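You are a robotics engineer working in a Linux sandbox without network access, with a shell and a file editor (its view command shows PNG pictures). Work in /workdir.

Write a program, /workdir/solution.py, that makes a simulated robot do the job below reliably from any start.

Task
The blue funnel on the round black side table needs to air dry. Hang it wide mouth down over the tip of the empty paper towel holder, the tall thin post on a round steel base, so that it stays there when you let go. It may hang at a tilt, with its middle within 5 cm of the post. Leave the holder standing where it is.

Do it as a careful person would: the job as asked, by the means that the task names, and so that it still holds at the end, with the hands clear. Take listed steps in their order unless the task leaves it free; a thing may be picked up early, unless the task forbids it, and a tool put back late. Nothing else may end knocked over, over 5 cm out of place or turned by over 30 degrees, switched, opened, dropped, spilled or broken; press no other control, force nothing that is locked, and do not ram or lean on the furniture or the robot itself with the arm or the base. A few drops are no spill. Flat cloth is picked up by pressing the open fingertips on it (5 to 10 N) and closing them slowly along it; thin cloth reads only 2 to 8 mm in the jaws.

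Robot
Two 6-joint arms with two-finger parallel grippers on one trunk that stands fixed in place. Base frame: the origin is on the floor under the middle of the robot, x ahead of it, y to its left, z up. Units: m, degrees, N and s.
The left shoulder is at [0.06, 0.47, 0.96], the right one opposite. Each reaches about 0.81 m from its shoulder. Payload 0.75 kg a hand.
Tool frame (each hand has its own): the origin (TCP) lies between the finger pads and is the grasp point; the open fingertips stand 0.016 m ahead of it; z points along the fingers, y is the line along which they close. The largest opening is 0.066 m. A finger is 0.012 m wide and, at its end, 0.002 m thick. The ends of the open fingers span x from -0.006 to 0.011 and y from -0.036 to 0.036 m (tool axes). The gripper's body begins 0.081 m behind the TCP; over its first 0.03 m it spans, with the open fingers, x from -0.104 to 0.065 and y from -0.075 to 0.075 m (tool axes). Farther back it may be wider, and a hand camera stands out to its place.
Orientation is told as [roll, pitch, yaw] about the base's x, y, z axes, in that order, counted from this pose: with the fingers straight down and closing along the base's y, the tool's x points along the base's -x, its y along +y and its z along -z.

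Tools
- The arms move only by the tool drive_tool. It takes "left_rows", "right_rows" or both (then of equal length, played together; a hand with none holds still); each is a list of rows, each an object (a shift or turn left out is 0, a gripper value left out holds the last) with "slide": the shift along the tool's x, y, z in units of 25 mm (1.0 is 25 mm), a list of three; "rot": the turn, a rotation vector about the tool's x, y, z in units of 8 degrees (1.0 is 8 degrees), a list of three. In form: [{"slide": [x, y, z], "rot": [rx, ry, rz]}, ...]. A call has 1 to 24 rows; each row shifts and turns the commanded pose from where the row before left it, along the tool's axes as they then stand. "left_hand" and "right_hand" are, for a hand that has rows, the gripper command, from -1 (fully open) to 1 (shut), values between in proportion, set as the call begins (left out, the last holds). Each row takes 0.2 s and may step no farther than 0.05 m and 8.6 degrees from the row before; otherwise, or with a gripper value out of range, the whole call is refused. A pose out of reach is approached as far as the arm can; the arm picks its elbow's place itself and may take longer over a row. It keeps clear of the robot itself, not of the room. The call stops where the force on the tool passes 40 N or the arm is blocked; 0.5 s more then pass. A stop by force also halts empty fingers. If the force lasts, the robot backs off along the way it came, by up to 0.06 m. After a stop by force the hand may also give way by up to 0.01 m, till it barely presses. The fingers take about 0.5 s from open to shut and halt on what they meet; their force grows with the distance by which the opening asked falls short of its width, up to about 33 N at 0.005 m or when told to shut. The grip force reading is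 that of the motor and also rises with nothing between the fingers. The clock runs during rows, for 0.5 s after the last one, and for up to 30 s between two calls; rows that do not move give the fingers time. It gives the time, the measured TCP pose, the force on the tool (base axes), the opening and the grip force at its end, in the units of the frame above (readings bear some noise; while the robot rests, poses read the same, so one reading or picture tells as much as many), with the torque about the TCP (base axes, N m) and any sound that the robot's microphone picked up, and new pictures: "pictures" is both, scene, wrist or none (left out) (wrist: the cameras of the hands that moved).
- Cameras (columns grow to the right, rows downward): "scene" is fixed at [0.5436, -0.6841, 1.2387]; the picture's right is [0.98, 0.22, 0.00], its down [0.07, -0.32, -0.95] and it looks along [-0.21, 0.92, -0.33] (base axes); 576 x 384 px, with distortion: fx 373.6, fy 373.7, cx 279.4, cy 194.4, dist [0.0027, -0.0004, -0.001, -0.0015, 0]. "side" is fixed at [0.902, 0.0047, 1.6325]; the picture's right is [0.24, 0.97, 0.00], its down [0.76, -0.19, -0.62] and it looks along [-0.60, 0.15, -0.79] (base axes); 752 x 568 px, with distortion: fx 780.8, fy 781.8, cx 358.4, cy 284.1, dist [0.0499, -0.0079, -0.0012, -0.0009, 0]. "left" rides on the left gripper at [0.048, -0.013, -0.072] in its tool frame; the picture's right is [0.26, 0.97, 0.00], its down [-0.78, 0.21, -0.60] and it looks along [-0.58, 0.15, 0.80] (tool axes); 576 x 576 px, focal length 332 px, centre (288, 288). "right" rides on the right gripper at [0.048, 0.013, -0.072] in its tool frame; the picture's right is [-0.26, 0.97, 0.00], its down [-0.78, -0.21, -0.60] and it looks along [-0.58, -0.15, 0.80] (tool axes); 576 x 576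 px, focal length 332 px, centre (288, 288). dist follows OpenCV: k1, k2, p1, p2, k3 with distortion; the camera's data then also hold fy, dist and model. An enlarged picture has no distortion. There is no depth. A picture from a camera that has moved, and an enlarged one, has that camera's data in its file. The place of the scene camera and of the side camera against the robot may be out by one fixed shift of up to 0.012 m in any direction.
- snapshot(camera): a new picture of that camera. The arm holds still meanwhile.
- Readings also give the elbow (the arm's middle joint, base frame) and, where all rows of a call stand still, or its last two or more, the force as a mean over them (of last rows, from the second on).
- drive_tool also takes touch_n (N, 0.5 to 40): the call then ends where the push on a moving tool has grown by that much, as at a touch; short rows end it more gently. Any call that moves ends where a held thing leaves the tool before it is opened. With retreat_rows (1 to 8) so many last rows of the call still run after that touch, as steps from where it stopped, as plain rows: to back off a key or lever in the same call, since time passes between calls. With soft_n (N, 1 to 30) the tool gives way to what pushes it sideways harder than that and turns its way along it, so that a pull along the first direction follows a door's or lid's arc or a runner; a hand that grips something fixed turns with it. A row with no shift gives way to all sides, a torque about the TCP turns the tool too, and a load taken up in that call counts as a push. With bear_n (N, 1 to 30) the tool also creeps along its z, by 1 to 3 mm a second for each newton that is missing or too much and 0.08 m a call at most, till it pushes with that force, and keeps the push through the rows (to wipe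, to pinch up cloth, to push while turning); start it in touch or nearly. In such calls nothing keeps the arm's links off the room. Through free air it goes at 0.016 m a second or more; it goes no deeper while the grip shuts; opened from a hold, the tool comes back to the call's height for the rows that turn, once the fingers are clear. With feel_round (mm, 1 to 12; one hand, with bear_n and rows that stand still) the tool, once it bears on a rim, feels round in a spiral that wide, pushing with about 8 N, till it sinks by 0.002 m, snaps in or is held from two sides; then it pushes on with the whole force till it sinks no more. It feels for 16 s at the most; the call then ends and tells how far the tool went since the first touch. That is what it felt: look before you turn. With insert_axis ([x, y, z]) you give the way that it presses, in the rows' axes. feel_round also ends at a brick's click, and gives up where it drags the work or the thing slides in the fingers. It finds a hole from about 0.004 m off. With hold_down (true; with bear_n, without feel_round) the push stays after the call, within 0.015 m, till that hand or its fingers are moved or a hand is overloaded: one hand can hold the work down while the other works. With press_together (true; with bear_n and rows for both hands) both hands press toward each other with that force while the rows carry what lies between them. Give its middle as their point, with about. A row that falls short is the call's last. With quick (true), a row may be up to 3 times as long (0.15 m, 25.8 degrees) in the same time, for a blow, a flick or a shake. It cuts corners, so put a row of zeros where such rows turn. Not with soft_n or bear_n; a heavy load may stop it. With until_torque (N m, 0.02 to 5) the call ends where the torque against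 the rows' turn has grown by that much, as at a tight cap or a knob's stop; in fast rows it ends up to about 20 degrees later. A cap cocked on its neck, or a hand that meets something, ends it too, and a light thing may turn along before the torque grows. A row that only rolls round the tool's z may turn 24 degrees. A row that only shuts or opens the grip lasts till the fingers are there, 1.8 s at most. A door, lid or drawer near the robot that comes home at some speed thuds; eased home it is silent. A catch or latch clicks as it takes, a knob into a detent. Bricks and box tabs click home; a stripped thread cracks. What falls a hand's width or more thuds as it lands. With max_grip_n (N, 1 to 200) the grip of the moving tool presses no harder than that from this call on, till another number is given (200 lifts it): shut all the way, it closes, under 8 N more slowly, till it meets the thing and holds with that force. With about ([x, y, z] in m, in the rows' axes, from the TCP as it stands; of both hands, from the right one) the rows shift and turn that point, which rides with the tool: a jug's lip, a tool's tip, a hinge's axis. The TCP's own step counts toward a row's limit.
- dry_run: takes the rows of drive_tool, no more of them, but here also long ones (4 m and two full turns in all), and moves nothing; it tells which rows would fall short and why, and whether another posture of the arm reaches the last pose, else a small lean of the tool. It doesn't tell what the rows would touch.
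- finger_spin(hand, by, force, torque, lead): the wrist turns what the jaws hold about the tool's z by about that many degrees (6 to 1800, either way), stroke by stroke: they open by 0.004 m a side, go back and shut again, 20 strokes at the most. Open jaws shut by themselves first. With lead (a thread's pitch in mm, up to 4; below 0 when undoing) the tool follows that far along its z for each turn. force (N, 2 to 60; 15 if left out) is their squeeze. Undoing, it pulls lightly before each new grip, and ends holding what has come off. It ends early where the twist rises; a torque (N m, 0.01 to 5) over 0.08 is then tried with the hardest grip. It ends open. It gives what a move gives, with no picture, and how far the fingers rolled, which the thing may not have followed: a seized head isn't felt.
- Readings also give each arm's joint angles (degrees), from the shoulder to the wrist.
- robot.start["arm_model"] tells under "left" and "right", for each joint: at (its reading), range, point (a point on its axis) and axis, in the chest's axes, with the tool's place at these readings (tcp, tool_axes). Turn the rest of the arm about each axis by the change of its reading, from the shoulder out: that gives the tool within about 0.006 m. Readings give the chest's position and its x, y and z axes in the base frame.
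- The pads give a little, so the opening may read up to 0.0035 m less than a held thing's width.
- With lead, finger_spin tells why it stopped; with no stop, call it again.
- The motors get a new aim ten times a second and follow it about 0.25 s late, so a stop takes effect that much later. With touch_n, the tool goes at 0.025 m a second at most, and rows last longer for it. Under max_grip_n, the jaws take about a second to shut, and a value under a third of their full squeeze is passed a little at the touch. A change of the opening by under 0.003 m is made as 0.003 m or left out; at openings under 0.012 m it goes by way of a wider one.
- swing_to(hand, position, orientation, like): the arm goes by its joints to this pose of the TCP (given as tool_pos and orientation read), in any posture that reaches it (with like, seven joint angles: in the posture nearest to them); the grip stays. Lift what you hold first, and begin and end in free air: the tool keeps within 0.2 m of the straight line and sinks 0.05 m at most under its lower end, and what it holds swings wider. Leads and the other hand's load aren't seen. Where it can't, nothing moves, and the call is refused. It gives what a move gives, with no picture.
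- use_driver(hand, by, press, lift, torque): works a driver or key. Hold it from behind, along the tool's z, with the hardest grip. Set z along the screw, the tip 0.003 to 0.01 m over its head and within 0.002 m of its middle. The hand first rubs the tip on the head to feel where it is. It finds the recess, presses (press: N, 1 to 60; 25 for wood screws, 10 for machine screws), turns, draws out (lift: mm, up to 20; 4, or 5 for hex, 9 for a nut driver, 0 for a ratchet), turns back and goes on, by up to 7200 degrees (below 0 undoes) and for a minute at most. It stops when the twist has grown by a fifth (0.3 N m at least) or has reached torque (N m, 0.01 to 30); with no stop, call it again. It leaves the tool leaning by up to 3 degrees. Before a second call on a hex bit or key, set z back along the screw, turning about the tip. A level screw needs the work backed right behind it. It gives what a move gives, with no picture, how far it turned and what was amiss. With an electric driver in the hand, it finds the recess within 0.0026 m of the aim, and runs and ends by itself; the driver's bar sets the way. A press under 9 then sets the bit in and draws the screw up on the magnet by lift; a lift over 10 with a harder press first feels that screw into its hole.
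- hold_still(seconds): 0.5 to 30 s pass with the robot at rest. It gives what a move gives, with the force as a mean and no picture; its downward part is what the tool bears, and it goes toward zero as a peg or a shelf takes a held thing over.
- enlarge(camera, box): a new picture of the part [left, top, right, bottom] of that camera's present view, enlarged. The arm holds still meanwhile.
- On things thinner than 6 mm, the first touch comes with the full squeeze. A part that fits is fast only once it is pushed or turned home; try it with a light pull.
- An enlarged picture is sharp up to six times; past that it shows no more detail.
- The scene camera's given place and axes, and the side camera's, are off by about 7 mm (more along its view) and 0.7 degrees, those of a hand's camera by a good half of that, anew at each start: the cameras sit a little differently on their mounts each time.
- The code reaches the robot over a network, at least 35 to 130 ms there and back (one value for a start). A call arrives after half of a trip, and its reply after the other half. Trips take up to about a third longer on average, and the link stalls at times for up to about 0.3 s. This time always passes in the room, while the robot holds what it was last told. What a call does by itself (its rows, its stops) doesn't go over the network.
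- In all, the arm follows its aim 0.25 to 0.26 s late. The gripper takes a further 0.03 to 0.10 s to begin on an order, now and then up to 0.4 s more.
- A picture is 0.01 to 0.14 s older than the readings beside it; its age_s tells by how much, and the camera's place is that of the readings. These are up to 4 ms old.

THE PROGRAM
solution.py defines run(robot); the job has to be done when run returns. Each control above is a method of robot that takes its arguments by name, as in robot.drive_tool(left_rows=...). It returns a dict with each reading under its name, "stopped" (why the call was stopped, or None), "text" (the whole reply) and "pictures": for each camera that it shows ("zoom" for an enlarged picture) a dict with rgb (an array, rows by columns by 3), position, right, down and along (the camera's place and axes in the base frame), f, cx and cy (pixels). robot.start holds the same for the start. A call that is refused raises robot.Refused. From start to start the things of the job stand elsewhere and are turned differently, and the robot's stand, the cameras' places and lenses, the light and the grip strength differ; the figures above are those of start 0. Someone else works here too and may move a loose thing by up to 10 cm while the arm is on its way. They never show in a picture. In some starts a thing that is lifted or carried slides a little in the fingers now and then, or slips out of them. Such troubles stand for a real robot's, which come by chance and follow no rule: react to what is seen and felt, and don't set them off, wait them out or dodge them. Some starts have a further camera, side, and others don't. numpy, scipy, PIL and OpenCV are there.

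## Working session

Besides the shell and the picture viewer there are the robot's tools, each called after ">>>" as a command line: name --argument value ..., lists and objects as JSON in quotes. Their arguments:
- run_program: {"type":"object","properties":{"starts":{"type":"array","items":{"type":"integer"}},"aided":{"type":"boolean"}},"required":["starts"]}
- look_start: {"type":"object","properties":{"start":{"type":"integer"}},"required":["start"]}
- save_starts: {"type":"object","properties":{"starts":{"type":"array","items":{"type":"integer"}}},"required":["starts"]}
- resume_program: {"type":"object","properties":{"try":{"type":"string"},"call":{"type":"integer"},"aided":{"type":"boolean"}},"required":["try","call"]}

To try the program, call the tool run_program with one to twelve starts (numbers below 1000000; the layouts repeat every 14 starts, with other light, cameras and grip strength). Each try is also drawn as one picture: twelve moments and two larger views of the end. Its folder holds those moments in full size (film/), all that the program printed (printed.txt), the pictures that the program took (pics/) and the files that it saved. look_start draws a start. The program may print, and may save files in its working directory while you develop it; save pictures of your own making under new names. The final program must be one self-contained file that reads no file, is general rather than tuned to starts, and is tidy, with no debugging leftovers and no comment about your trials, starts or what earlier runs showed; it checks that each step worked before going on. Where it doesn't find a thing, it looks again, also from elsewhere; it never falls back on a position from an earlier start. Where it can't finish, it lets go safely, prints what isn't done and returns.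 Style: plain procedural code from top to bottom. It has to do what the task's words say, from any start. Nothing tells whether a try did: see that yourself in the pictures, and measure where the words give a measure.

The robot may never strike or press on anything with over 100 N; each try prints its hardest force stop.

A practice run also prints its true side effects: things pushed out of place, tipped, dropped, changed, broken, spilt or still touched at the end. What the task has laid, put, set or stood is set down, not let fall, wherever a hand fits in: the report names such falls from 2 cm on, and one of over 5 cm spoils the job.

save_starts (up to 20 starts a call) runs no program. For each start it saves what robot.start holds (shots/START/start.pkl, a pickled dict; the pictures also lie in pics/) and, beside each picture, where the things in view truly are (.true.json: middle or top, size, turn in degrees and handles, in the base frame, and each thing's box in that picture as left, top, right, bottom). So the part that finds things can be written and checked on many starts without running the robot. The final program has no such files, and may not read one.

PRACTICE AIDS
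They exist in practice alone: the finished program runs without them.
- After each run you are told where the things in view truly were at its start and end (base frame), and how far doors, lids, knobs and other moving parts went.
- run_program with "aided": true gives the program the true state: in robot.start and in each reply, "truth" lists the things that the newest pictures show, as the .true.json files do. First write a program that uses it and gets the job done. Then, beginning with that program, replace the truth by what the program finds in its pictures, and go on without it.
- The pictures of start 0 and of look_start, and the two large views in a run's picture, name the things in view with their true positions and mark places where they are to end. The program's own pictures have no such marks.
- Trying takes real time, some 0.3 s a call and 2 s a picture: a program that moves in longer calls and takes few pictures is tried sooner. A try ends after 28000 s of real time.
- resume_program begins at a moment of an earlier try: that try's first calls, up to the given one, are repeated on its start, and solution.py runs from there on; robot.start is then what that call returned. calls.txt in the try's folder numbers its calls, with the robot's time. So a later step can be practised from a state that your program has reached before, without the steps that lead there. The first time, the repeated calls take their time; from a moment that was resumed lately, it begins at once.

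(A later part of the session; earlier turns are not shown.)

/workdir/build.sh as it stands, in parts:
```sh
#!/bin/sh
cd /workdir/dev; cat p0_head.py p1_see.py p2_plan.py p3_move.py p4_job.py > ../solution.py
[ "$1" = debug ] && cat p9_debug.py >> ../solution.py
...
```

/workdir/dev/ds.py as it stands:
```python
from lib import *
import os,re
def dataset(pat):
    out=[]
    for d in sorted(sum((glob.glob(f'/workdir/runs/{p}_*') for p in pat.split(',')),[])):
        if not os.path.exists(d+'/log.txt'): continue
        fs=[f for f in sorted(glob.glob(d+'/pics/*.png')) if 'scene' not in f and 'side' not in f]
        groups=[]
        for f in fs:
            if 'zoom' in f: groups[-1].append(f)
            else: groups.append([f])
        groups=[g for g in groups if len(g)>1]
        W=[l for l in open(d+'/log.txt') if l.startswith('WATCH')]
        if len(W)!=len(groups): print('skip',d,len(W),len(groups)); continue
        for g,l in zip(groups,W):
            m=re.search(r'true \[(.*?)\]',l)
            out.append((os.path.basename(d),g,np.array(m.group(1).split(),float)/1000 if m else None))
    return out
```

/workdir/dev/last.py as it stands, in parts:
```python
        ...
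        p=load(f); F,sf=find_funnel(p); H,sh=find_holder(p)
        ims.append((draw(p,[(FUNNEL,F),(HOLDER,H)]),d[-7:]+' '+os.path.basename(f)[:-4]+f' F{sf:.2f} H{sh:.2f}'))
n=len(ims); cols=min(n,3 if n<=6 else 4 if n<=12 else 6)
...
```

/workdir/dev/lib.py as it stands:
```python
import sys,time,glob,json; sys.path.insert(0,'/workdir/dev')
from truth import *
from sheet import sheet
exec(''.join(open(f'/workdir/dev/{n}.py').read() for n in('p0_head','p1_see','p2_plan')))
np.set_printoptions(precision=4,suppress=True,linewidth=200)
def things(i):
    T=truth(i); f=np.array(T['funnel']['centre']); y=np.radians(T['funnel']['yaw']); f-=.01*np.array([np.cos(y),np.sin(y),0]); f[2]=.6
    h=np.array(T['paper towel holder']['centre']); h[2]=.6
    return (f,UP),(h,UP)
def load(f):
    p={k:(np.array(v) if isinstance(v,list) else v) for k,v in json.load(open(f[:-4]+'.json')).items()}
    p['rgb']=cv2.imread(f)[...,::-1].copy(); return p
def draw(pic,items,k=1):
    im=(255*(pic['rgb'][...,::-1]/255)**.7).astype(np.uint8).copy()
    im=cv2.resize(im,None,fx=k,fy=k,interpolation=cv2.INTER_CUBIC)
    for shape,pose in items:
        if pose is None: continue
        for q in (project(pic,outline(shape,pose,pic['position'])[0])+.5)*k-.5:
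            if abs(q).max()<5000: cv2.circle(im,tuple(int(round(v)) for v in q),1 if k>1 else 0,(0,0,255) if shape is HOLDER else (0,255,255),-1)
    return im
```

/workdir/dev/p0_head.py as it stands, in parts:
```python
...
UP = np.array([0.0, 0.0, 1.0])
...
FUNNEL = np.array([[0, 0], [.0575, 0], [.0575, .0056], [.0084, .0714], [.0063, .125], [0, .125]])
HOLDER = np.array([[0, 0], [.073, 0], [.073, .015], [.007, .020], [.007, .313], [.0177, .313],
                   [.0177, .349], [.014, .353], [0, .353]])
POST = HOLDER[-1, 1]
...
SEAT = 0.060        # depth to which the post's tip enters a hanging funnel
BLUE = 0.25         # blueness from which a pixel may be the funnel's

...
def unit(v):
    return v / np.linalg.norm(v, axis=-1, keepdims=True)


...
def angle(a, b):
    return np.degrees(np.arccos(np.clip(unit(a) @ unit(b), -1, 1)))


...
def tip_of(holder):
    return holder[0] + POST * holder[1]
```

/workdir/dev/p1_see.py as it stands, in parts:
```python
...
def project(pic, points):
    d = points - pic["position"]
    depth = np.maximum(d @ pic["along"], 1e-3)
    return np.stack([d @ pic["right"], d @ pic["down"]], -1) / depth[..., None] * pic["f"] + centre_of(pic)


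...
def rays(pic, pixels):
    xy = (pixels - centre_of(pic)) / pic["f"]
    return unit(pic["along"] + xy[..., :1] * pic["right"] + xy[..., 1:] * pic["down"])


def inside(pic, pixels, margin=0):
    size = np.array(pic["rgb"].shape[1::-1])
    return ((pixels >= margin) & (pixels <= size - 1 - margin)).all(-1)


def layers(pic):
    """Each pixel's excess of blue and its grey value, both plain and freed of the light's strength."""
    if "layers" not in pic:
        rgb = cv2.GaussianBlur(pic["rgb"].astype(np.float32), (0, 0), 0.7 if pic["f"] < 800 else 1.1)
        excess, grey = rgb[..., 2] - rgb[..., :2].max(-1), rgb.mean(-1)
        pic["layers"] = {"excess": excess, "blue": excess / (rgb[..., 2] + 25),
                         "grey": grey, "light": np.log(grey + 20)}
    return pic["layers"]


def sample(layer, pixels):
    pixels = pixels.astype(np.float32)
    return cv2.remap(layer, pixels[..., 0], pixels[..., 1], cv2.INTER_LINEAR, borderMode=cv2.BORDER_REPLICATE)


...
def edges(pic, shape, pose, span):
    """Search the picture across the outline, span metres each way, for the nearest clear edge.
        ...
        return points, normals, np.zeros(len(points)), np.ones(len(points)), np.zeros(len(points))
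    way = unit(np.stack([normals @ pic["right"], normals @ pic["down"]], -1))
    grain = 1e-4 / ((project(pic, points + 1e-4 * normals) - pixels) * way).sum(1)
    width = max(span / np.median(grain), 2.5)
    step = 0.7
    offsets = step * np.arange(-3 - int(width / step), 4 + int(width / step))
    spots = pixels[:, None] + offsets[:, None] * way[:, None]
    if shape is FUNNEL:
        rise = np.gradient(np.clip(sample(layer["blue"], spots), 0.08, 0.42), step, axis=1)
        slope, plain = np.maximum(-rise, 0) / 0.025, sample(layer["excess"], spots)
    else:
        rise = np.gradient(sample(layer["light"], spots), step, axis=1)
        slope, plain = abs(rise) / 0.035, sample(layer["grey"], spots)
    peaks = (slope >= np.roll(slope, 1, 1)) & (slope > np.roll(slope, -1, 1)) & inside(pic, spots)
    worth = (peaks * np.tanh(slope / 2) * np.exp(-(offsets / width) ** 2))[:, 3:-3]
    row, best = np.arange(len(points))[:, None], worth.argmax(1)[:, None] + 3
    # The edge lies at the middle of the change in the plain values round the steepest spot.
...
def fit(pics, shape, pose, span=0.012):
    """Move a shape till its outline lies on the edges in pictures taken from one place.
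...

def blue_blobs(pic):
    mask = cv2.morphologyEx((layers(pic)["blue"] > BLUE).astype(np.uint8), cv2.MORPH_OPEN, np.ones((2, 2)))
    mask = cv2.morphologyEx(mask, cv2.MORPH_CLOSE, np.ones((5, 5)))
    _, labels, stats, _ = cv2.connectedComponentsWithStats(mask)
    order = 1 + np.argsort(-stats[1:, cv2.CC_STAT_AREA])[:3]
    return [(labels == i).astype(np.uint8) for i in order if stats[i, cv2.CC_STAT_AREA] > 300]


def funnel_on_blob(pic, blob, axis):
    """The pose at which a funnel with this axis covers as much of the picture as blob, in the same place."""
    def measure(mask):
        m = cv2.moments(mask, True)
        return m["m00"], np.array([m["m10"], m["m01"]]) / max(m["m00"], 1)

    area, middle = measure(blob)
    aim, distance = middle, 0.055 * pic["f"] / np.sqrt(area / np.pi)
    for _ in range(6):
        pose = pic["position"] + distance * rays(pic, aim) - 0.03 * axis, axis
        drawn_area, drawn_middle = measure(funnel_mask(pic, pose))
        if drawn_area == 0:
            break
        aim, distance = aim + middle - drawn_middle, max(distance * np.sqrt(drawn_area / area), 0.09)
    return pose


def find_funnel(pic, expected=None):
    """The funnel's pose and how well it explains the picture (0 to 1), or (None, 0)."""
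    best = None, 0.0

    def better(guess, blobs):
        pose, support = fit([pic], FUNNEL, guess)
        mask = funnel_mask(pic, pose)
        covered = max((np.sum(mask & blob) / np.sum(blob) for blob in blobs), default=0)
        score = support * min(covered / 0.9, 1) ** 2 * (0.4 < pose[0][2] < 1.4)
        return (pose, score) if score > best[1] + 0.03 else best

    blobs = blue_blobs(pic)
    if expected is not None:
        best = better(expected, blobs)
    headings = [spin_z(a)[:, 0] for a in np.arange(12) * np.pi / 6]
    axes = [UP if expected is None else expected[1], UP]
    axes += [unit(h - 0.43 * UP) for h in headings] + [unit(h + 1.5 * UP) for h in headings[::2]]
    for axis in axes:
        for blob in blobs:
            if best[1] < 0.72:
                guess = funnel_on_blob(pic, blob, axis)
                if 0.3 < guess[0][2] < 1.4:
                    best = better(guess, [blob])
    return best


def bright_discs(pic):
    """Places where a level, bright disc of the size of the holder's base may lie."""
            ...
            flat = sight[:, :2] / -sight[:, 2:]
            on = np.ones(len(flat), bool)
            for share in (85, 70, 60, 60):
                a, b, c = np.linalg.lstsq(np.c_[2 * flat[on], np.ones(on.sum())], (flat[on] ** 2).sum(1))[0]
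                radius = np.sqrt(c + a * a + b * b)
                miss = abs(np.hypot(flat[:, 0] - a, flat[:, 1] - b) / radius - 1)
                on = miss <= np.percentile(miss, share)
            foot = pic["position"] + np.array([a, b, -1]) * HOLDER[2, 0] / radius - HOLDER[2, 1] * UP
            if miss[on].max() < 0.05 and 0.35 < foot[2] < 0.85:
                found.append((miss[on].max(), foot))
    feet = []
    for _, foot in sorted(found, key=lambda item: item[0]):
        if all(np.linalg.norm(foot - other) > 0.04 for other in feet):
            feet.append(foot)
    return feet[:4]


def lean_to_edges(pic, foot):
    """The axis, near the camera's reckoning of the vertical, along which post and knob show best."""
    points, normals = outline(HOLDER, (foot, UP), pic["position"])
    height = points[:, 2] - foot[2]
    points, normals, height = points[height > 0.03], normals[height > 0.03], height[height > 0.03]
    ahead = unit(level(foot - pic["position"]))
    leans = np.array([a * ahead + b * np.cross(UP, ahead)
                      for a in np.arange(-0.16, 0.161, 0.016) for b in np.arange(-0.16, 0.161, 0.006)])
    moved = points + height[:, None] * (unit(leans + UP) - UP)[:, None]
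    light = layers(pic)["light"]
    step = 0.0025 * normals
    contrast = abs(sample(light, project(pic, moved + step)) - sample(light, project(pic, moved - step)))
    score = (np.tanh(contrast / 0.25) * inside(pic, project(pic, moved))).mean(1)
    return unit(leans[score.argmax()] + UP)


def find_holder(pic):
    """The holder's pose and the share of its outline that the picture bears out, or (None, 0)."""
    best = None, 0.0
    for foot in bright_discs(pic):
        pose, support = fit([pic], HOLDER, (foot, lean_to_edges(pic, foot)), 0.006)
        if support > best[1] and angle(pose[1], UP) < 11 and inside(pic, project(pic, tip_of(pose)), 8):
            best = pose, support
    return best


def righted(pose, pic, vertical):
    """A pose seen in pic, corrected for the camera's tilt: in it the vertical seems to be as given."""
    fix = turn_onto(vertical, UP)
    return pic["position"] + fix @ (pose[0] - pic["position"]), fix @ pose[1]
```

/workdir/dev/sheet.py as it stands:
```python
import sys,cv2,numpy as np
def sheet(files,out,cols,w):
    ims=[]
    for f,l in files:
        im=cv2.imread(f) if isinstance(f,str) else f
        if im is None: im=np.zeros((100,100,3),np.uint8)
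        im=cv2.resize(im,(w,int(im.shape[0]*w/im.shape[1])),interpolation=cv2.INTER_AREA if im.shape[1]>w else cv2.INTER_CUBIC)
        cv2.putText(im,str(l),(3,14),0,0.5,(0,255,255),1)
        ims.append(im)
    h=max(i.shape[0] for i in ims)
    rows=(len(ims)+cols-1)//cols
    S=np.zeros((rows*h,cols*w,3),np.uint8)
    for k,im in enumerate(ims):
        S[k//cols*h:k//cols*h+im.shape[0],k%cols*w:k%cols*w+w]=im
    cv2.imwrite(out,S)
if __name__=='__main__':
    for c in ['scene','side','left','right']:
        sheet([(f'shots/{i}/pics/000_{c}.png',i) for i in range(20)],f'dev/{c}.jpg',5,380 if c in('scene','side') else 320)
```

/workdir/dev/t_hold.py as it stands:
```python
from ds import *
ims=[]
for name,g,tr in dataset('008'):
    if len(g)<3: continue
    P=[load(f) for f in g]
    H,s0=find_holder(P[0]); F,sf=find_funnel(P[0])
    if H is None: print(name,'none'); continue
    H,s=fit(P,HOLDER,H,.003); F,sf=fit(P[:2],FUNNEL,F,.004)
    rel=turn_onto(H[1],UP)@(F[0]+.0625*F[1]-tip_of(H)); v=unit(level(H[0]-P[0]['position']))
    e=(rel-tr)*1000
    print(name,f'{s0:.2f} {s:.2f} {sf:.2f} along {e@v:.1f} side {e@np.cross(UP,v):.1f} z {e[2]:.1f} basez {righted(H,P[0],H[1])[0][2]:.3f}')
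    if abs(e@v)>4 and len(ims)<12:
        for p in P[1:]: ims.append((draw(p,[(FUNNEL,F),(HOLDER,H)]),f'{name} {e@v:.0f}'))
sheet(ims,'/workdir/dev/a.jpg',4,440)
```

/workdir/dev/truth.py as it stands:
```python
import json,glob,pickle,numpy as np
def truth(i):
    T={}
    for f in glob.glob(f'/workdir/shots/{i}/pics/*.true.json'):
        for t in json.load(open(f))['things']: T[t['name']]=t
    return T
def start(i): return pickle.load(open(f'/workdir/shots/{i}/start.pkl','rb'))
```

```bash
cd /workdir/dev && cat > t1.py <<'E'
from lib import *
for f in ['008_start9/pics/045_left','008_start9/pics/007_left']:
    pic=load('/workdir/runs/'+f+'.png')
    light, steel = layers(pic)["light"], layers(pic)["blue"] < 0.6 * BLUE
    for threshold in np.log(np.geomspace(45, 250, 16)):
        mask = ((light > threshold) & steel).astype(np.uint8)
        for contour in cv2.findContours(mask, cv2.RETR_LIST, cv2.CHAIN_APPROX_NONE)[0]:
            area = cv2.contourArea(contour)
            if not 1000<area<40000: continue
            sight = rays(pic, contour[:, 0].astype(float))
            within = (0.7 * contour[:, 0] + 0.3 * contour[:, 0].mean(0)).astype(int)
            if sight[:, 2].max() > -0.25: continue
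            flat = sight[:, :2] / -sight[:, 2:]
            on = np.ones(len(flat), bool)
            for share in (85, 70, 60, 60):
                a, b, c = np.linalg.lstsq(np.c_[2 * flat[on], np.ones(on.sum())], (flat[on] ** 2).sum(1))[0]
                radius = np.sqrt(c + a * a + b * b)
                miss = abs(np.hypot(flat[:, 0] - a, flat[:, 1] - b) / radius - 1)
                on = miss <= np.percentile(miss, share)
            foot = pic["position"] + np.array([a, b, -1]) * HOLDER[2, 0] / radius - HOLDER[2, 1] * UP
            print(round(np.exp(threshold)),area,round(area/cv2.contourArea(cv2.convexHull(contour)),2),mask[within[:, 1], within[:, 0]].mean().round(2),miss[on].max().round(3),foot)
E
python3 t1.py
```

```text
57 1405.0 0.52 0.35 0.014 [0.3372 0.2515 1.0134]
57 1022.5 0.34 0.65 0.069 [ 0.5356 -0.0247  0.5448]
63 1720.0 0.57 0.37 0.017 [0.343  0.2471 1.0092]
63 1325.5 0.37 0.6 0.06 [ 0.5283 -0.0183  0.5558]
71 4710.0 0.24 0.66 0.267 [0.3871 0.1487 0.9421]
80 3301.0 0.92 1.0 0.146 [0.5197 0.2115 0.9119]
80 4406.5 0.54 0.57 0.213 [ 0.3983 -0.2004  0.7211]
80 6407.5 0.94 0.86 0.055 [ 0.5288 -0.019   0.5858]
80 2665.0 0.59 0.86 0.117 [ 0.4817 -0.0581  0.5691]
80 20384.5 0.44 0.7 0.279 [0.4373 0.183  0.8662]
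80 2112.5 0.63 0.68 0.4 [ 0.3191 -0.6434  0.1848]
89 1466.5 0.81 0.93 0.098 [0.56   0.3291 0.8951]
89 1908.5 0.74 0.8 0.211 [ 0.6407 -0.1839  0.677 ]
89 2714.5 0.87 1.0 0.15 [0.7418 0.103  0.5486]
89 7029.5 0.7 0.92 0.161 [0.5197 0.1922 0.8063]
89 6295.0 0.94 0.86 0.054 [ 0.5297 -0.0199  0.5843]
100 1184.5 0.88 0.98 0.158 [0.9976 0.04   0.28  ]
100 5313.0 0.8 0.97 0.118 [0.6038 0.1974 0.7412]
100 6174.0 0.93 0.8 0.062 [ 0.5325 -0.022   0.579 ]
112 2502.0 0.8 0.82 0.144 [0.8756 0.1982 0.5295]
112 5945.0 0.91 0.81 0.073 [ 0.5337 -0.0238  0.5757]
126 5214.5 0.91 0.87 0.108 [ 0.559  -0.041   0.5224]
141 4776.5 0.87 0.9 0.138 [ 0.5634 -0.0461  0.5109]
158 4173.5 0.89 0.94 0.117 [ 0.5885 -0.0652  0.4608]
177 3213.5 0.84 0.92 0.166 [ 0.6066 -0.0877  0.4142]
199 1717.0 0.78 0.91 0.24 [ 0.6408 -0.1432  0.2901]
45 1763.5 0.83 0.0 0.171 [ 0.5017 -0.2316  0.6665]
50 1200.0 0.74 0.12 0.12 [0.465  0.3157 1.0647]
50 1765.0 0.83 0.0 0.171 [ 0.5017 -0.2316  0.6665]
50 1307.5 0.31 0.49 0.354 [ 0.2839 -0.0301  0.5525]
63 1601.5 0.69 0.12 0.383 [ 0.5342 -0.1166  1.0156]
71 1644.5 0.42 0.33 0.159 [0.3314 0.1159 1.0302]
71 25920.5 0.92 0.94 0.175 [0.2121 0.1048 0.9746]
80 1924.0 0.5 0.79 0.3 [ 0.4947 -0.1054  0.8516]
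80 2907.5 0.73 0.9 0.32 [ 0.4795 -0.0145  0.6868]
80 22302.0 0.4 0.71 0.368 [0.3559 0.266  1.0416]
80 11752.0 0.66 0.75 0.221 [0.1978 0.0629 0.9265]
89 1365.5 0.7 0.9 0.159 [0.6526 0.3763 0.9293]
89 2822.0 0.72 0.88 0.296 [ 0.4842 -0.0214  0.6731]
89 8692.0 0.63 0.8 0.23 [0.4521 0.273  0.96  ]
100 4895.5 0.75 0.92 0.179 [0.5681 0.2781 0.8623]
100 2713.0 0.92 0.88 0.05 [ 0.5068 -0.0588  0.5957]
112 1861.0 0.66 0.72 0.287 [0.8179 0.2205 0.6541]
112 2626.5 0.91 0.89 0.056 [ 0.5098 -0.0626  0.5884]
126 2417.5 0.91 0.89 0.077 [ 0.523  -0.0768  0.5568]
141 2197.0 0.88 0.88 0.09 [ 0.5293 -0.0854  0.5399]
158 1953.5 0.83 0.91 0.105 [ 0.5305 -0.0885  0.5357]
177 1643.5 0.86 0.93 0.097 [ 0.5705 -0.132   0.445 ]
```

```bash
cd /workdir/dev && cp p1_see.py p1_old.txt && cat > t2.py <<'E'
from lib import *
fs=['008_start2/pics/033_right','008_start10/pics/039_right','008_start9/pics/052_left','008_start11/pics/060_left','008_start11/pics/057_left','008_start5/pics/000_left']
ims=[]
for f in fs:
    p=load('/workdir/runs/'+f+'.png'); rgb=cv2.GaussianBlur(p['rgb'].astype(np.float32),(0,0),.7)
    ims.append((draw(p,[]),f))
for f in fs:
    p=load('/workdir/runs/'+f+'.png'); rgb=cv2.GaussianBlur(p['rgb'].astype(np.float32),(0,0),.7)
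    ex=rgb[...,2]-rgb[...,:2].max(-1); b=ex/(.5*rgb[...,2]+60)
    ims.append((cv2.applyColorMap(np.clip(b/.6*255,0,255).astype(np.uint8),cv2.COLORMAP_JET),'B-max'))
for f in fs:
    p=load('/workdir/runs/'+f+'.png'); rgb=cv2.GaussianBlur(p['rgb'].astype(np.float32),(0,0),.7)
    lin=(rgb/255)**2.2
    ex=lin[...,2]-lin[...,:2].max(-1); b=ex/(lin[...,2]+.02)
    ims.append((cv2.applyColorMap(np.clip(b/.9*255,0,255).astype(np.uint8),cv2.COLORMAP_JET),'lin'))
sheet(ims,'/workdir/dev/a.jpg',6,300)
E
python3 t2.py
```

```text
(no output)
```

View /workdir/dev/a.jpg

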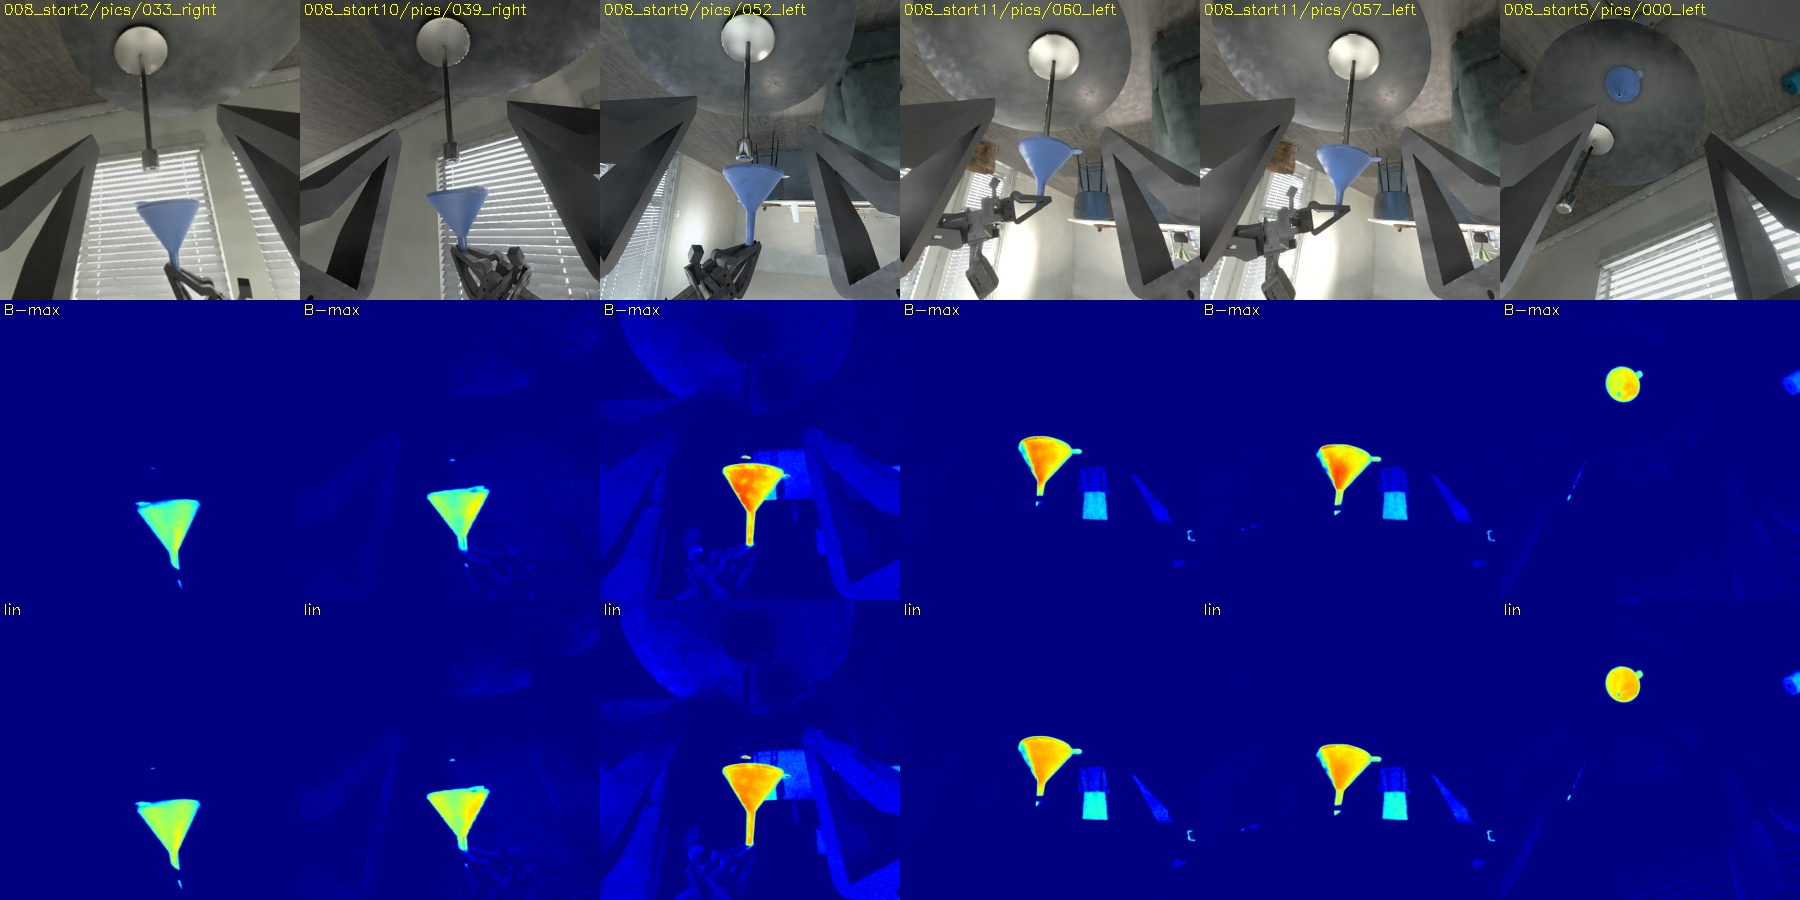

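```bash
cd /workdir/dev && python3 - <<'E'
s=open('p1_see.py').read()
s=s.replace('''"blue": excess / (rgb[..., 2] + 25),''','''"blue": excess / (rgb[..., 2] / 2 + 60),''')
s=s.replace("np.clip(sample(layer[\"blue\"], spots), 0.08, 0.42)","np.clip(sample(layer[\"blue\"], spots), 0.04, 0.42)")
a=s.index('def blue_blobs'); b=s.index('def funnel_on_blob')
s=s[:a]+'''def blue_blobs(pic):
    """Masks of the largest blue patches, at a low and at a high demand on their colour."""
    blobs = []
    for threshold in (BLUE, 1.6 * BLUE):
        mask = cv2.morphologyEx((layers(pic)["blue"] > threshold).astype(np.uint8), cv2.MORPH_OPEN, np.ones((2, 2)))
        mask = cv2.morphologyEx(mask, cv2.MORPH_CLOSE, np.ones((5, 5)))
        _, labels, stats, _ = cv2.connectedComponentsWithStats(mask)
        for i in 1 + np.argsort(-stats[1:, cv2.CC_STAT_AREA])[:3]:
            blob = (labels == i).astype(np.uint8)
            if blob.sum() > 300 and not any(np.sum(blob & other) > 0.85 * other.sum() for other in blobs):
                blobs.append(blob)
    return blobs


'''+s[b:]
s=s.replace('''        covered = max((np.sum(mask & blob) / np.sum(blob) for blob in blobs), default=0)
''','''        covered = max((np.sum(mask & blob) / max(blob.sum(), 0.6 * mask.sum()) for blob in blobs), default=0)
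''')
s=s.replace("def better(guess, blobs):","def better(guess):").replace("better(expected, blobs)","better(expected)").replace("better(guess, [blob])","better(guess)")
s=s.replace('''    best = None, 0.0

    def better(guess):''','''    best, blobs = (None, 0.0), blue_blobs(pic)

    def better(guess):''').replace('''    blobs = blue_blobs(pic)
    if expected''','''    if expected''')
s=s.replace('layers(pic)["blue"] < 0.6 * BLUE','layers(pic)["blue"] < BLUE')
s=s.replace("if miss[on].max() < 0.05 and","if miss[on].max() < 0.09 and")
s=s.replace("np.arange(-0.16, 0.161, 0.016) for b in np.arange(-0.16, 0.161, 0.006)","np.arange(-0.2, 0.201, 0.016) for b in np.arange(-0.2, 0.201, 0.006)")
a=s.index('def find_holder'); b=s.index('def righted')
s=s[:a]+'''def fit_holder(pics, pose, span):
    """A post that leans along the view looks much the same, so the fit starts from several such leans."""
    eye = pics[0]["position"]
    best = fit(pics, HOLDER, pose, span)
    ray, to_tip = unit(best[0][0] - eye), tip_of(best[0]) - eye
    for scale in (0.88, 0.94, 1.06, 1.12) if best[1] > 0.4 else ():
        beside = np.linalg.norm(np.cross(ray, scale * to_tip))
        foot = ray * (scale * to_tip @ ray + np.sqrt(max(POST ** 2 - beside ** 2, 0)))
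        best = max(best, fit(pics, HOLDER, (eye + foot, unit(scale * to_tip - foot)), 0.003), key=lambda f: f[1])
    return best


def find_holder(pic):
    """The holder's pose and the share of its outline that the picture bears out, or (None, 0)."""
    best = None, 0.0
    for foot in bright_discs(pic):
        pose, support = fit_holder([pic], (foot, lean_to_edges(pic, foot)), 0.006)
        if support > best[1] and angle(pose[1], UP) < 13 and inside(pic, project(pic, tip_of(pose)), 8):
            best = pose, support
    return best


'''+s[b:]
open('p1_see.py','w').write(s)
s=open('p0_head.py').read()
s=s.replace("BLUE = 0.25 ","BLUE = 0.18 ")
open('p0_head.py','w').write(s)
E
cat > t_all.py <<'E'
from lib import *
import os,pickle
from multiprocessing import Pool
def one(f):
    p=load(f); t=time.time(); F,sf=find_funnel(p); t1=time.time(); H,sh=find_holder(p)
    return f,F,sf,H,sh,t1-t,time.time()-t1
if __name__=='__main__':
    fs=[f for pat in sys.argv[1].split(',') for f in sorted(glob.glob(f'/workdir/runs/{pat}_*/pics/*.png')) if 'scene' not in f and 'side' not in f and 'zoom' not in f]
    R=Pool(2).map(one,fs); pickle.dump(R,open('/tmp/all.pkl','wb'))
    print(len(R),'funnel',np.histogram([r[2] for r in R],[0,.01,.3,.4,.5,.6,.7,.8,.9,1.01])[0],'holder',np.histogram([r[4] for r in R],[0,.01,.3,.4,.5,.6,.7,.8,.9,1.01])[0],np.mean([r[5:] for r in R],0),np.max([r[5:] for r in R],0))
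E
export OMP_NUM_THREADS=1 OPENBLAS_NUM_THREADS=1; time python3 t_all.py 008; sed -i 's/H,s=fit(P,HOLDER,H,.003)/H,s=fit_holder(P,H,.003)/' t_hold.py; python3 t_hold.py
```

```text
273 funnel [ 13   0   1   5   9   8  68  43 126] holder [66  1  7  4  6 11 13 73 92] [0.1037 0.2297] [1.0671 0.6574]
008_start1 0.92 0.87 0.90 along 0.3 side -0.5 z -0.0 basez 0.604
008_start1 0.93 0.90 0.82 along -0.0 side -0.0 z -0.3 basez 0.604
008_start10 0.89 0.84 0.75 along 1.8 side 0.3 z 0.5 basez 0.596
008_start11 0.90 0.89 0.84 along 0.5 side -0.9 z -0.1 basez 0.596
008_start11 0.91 0.91 0.82 along 0.9 side 1.9 z 0.2 basez 0.596
008_start11 0.90 0.89 0.80 along 1.4 side -0.2 z 0.1 basez 0.596
008_start12 0.94 0.93 0.64 along 0.2 side -1.5 z -0.1 basez 0.594
008_start12 0.89 0.92 0.71 along 1.4 side -1.4 z -0.6 basez 0.594
008_start3 0.95 0.90 0.84 along 0.8 side -0.1 z -0.2 basez 0.597
008_start3 0.96 0.91 0.76 along 2.2 side -0.1 z -0.5 basez 0.597
008_start4 0.87 0.83 0.86 along -0.3 side -0.6 z 1.9 basez 0.603
008_start4 0.90 0.87 0.86 along 2.2 side -0.4 z -0.6 basez 0.602
008_start4 0.90 0.87 0.86 along 1.2 side -0.0 z -0.1 basez 0.602
008_start5 0.84 0.79 0.85 along 1.2 side 0.2 z -0.0 basez 0.600
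008_start5 0.82 0.80 0.84 along 0.9 side 1.6 z -0.5 basez 0.601
008_start5 0.88 0.83 0.83 along 0.6 side 0.1 z -0.1 basez 0.600
008_start6 0.83 0.85 0.78 along -0.1 side -1.1 z 1.7 basez 0.602
008_start6 0.85 0.87 0.81 along 1.2 side -0.5 z 0.0 basez 0.601
008_start7 0.88 0.87 0.89 along 2.6 side 0.3 z -0.1 basez 0.601
008_start7 0.91 0.88 0.89 along 1.3 side -0.2 z 0.9 basez 0.601
008_start8 0.93 0.87 0.80 along -0.6 side 0.0 z 0.4 basez 0.601
008_start8 0.90 0.86 0.80 along 1.2 side 1.0 z 0.3 basez 0.601
008_start8 0.89 0.86 0.80 along 1.0 side -0.1 z 0.0 basez 0.600
real	0m50.414s
user	1m29.845s
sys	0m4.105s
Traceback (most recent call last):
  File "/workdir/dev/t_hold.py", line 14, in <module>
    sheet(ims,'/workdir/dev/a.jpg',4,440)
    ~~~~~^^^^^^^^^^^^^^^^^^^^^^^^^^^^^^^^
  File "/workdir/dev/sheet.py", line 10, in sheet
    h=max(i.shape[0] for i in ims)
ValueError: max() iterable argument is empty
```

```bash
cd /workdir/dev && cat > show.py <<'E'
from lib import *
import pickle,os
R=pickle.load(open('/tmp/all.pkl','rb')); k={'F':2,'H':4}[sys.argv[1]]; lo,hi=map(float,sys.argv[2:4]); skip=int(sys.argv[4]) if len(sys.argv)>4 else 0
S=sorted([r for r in R if lo<=r[k]<hi],key=lambda r:r[k]); print(len(S)); S=S[skip:skip+24]
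ims=[(draw(load(f),[(FUNNEL,F),(HOLDER,H)]),f.split('/')[3].replace('start','')+' '+os.path.basename(f)[:5]+f' F{sf:.2f} H{sh:.2f}') for f,F,sf,H,sh,*_ in S]
n=len(ims); cols=min(n,3 if n<=6 else 4 if n<=12 else 6)
sheet(ims,'/workdir/dev/a.jpg',cols,min(576,1800//cols))
E
python3 show.py F 0.01 0.7
```

```text
23
```

View /workdir/dev/a.jpg

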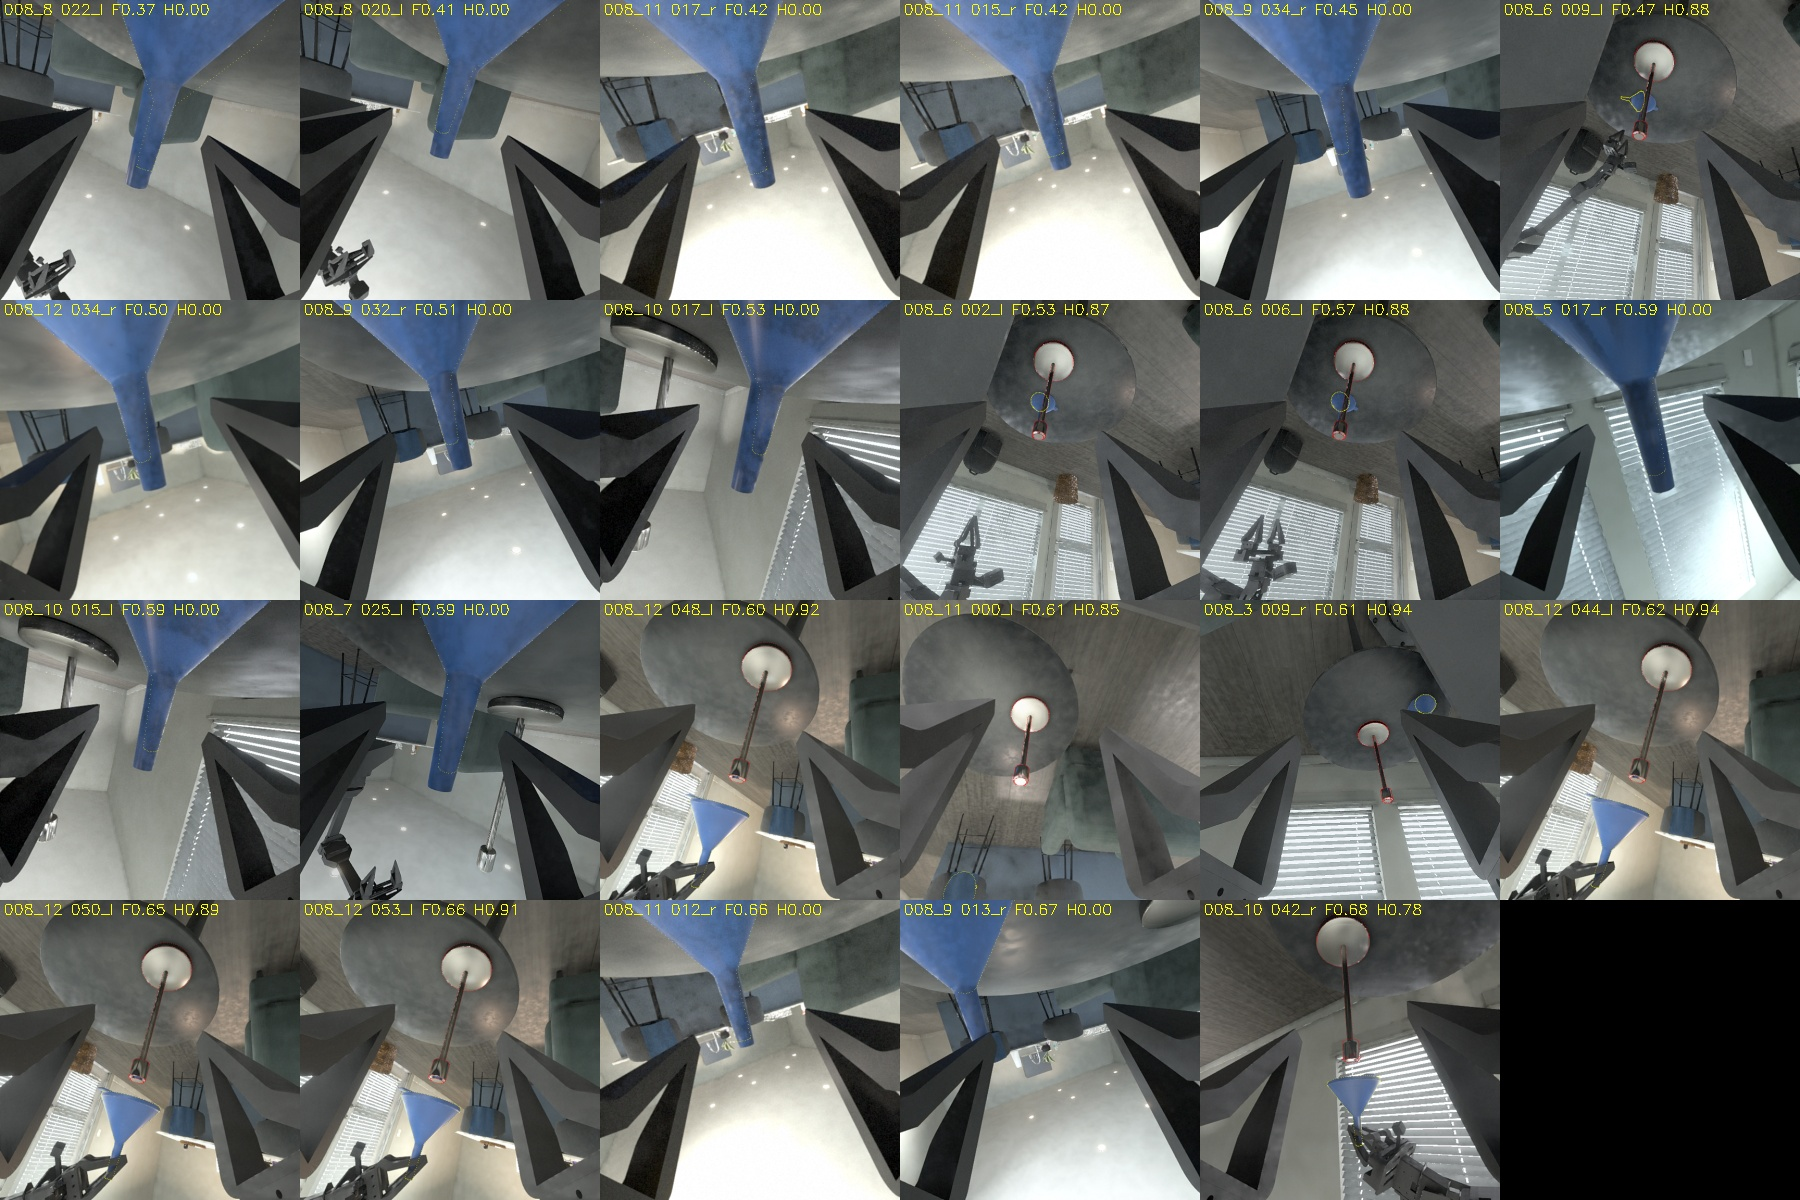

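```bash
cd /workdir/dev && cat > t3.py <<'E'
from lib import *
ims=[]
for f in ['008_start12/pics/048_left','008_start12/pics/045_zoom','008_start10/pics/042_right','008_start2/pics/033_right']:
    f=glob.glob('/workdir/runs/'+f+'*.png')[0]
    p=load(f); F,s=find_funnel(p)
    pts,n,gap,grain,clear=edges(p,FUNNEL,F,.0015); px=project(p,pts)
    lo=np.maximum(px.min(0)-15,0).astype(int); w=int(np.ptp(px,axis=0).max()+30); k=800/w
    im=np.zeros((w,w,3),np.uint8); c=p['rgb'][lo[1]:lo[1]+w,lo[0]:lo[0]+w,::-1]; im[:c.shape[0],:c.shape[1]]=c
    im=cv2.resize(im,(800,800),interpolation=cv2.INTER_CUBIC)
    for q,g,gr,cl in zip(px,gap,grain,clear):
        col=(0,255,0) if cl>.7 and abs(g)<max(1.2*gr,.0007) else (0,0,255) if cl>.7 else (0,255,255)
        cv2.circle(im,tuple(int(v) for v in (q-lo+.5)*k),2,col,-1)
    ims.append((im,f'{s:.2f}'))
sheet(ims,'/workdir/dev/a.jpg',4,480)
E
ls ../runs/008_start12/pics | tail -40 | grep png | tr '\n' ' '; python3 t3.py; cp a.jpg b.jpg; python3 show.py H 0.01 0.76 5
```

```text
044_left.png 045_zoom.png 047_zoom.png 048_left.png 050_left.png 051_zoom.png 052_zoom.png 053_left.png 058_left.png 059_zoom.png 060_left.png 062_left.png 063_zoom.png 064_left.png 068_left.png 069_zoom.png 070_left.png 077_left.png 078_zoom.png 079_left.png 35
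```

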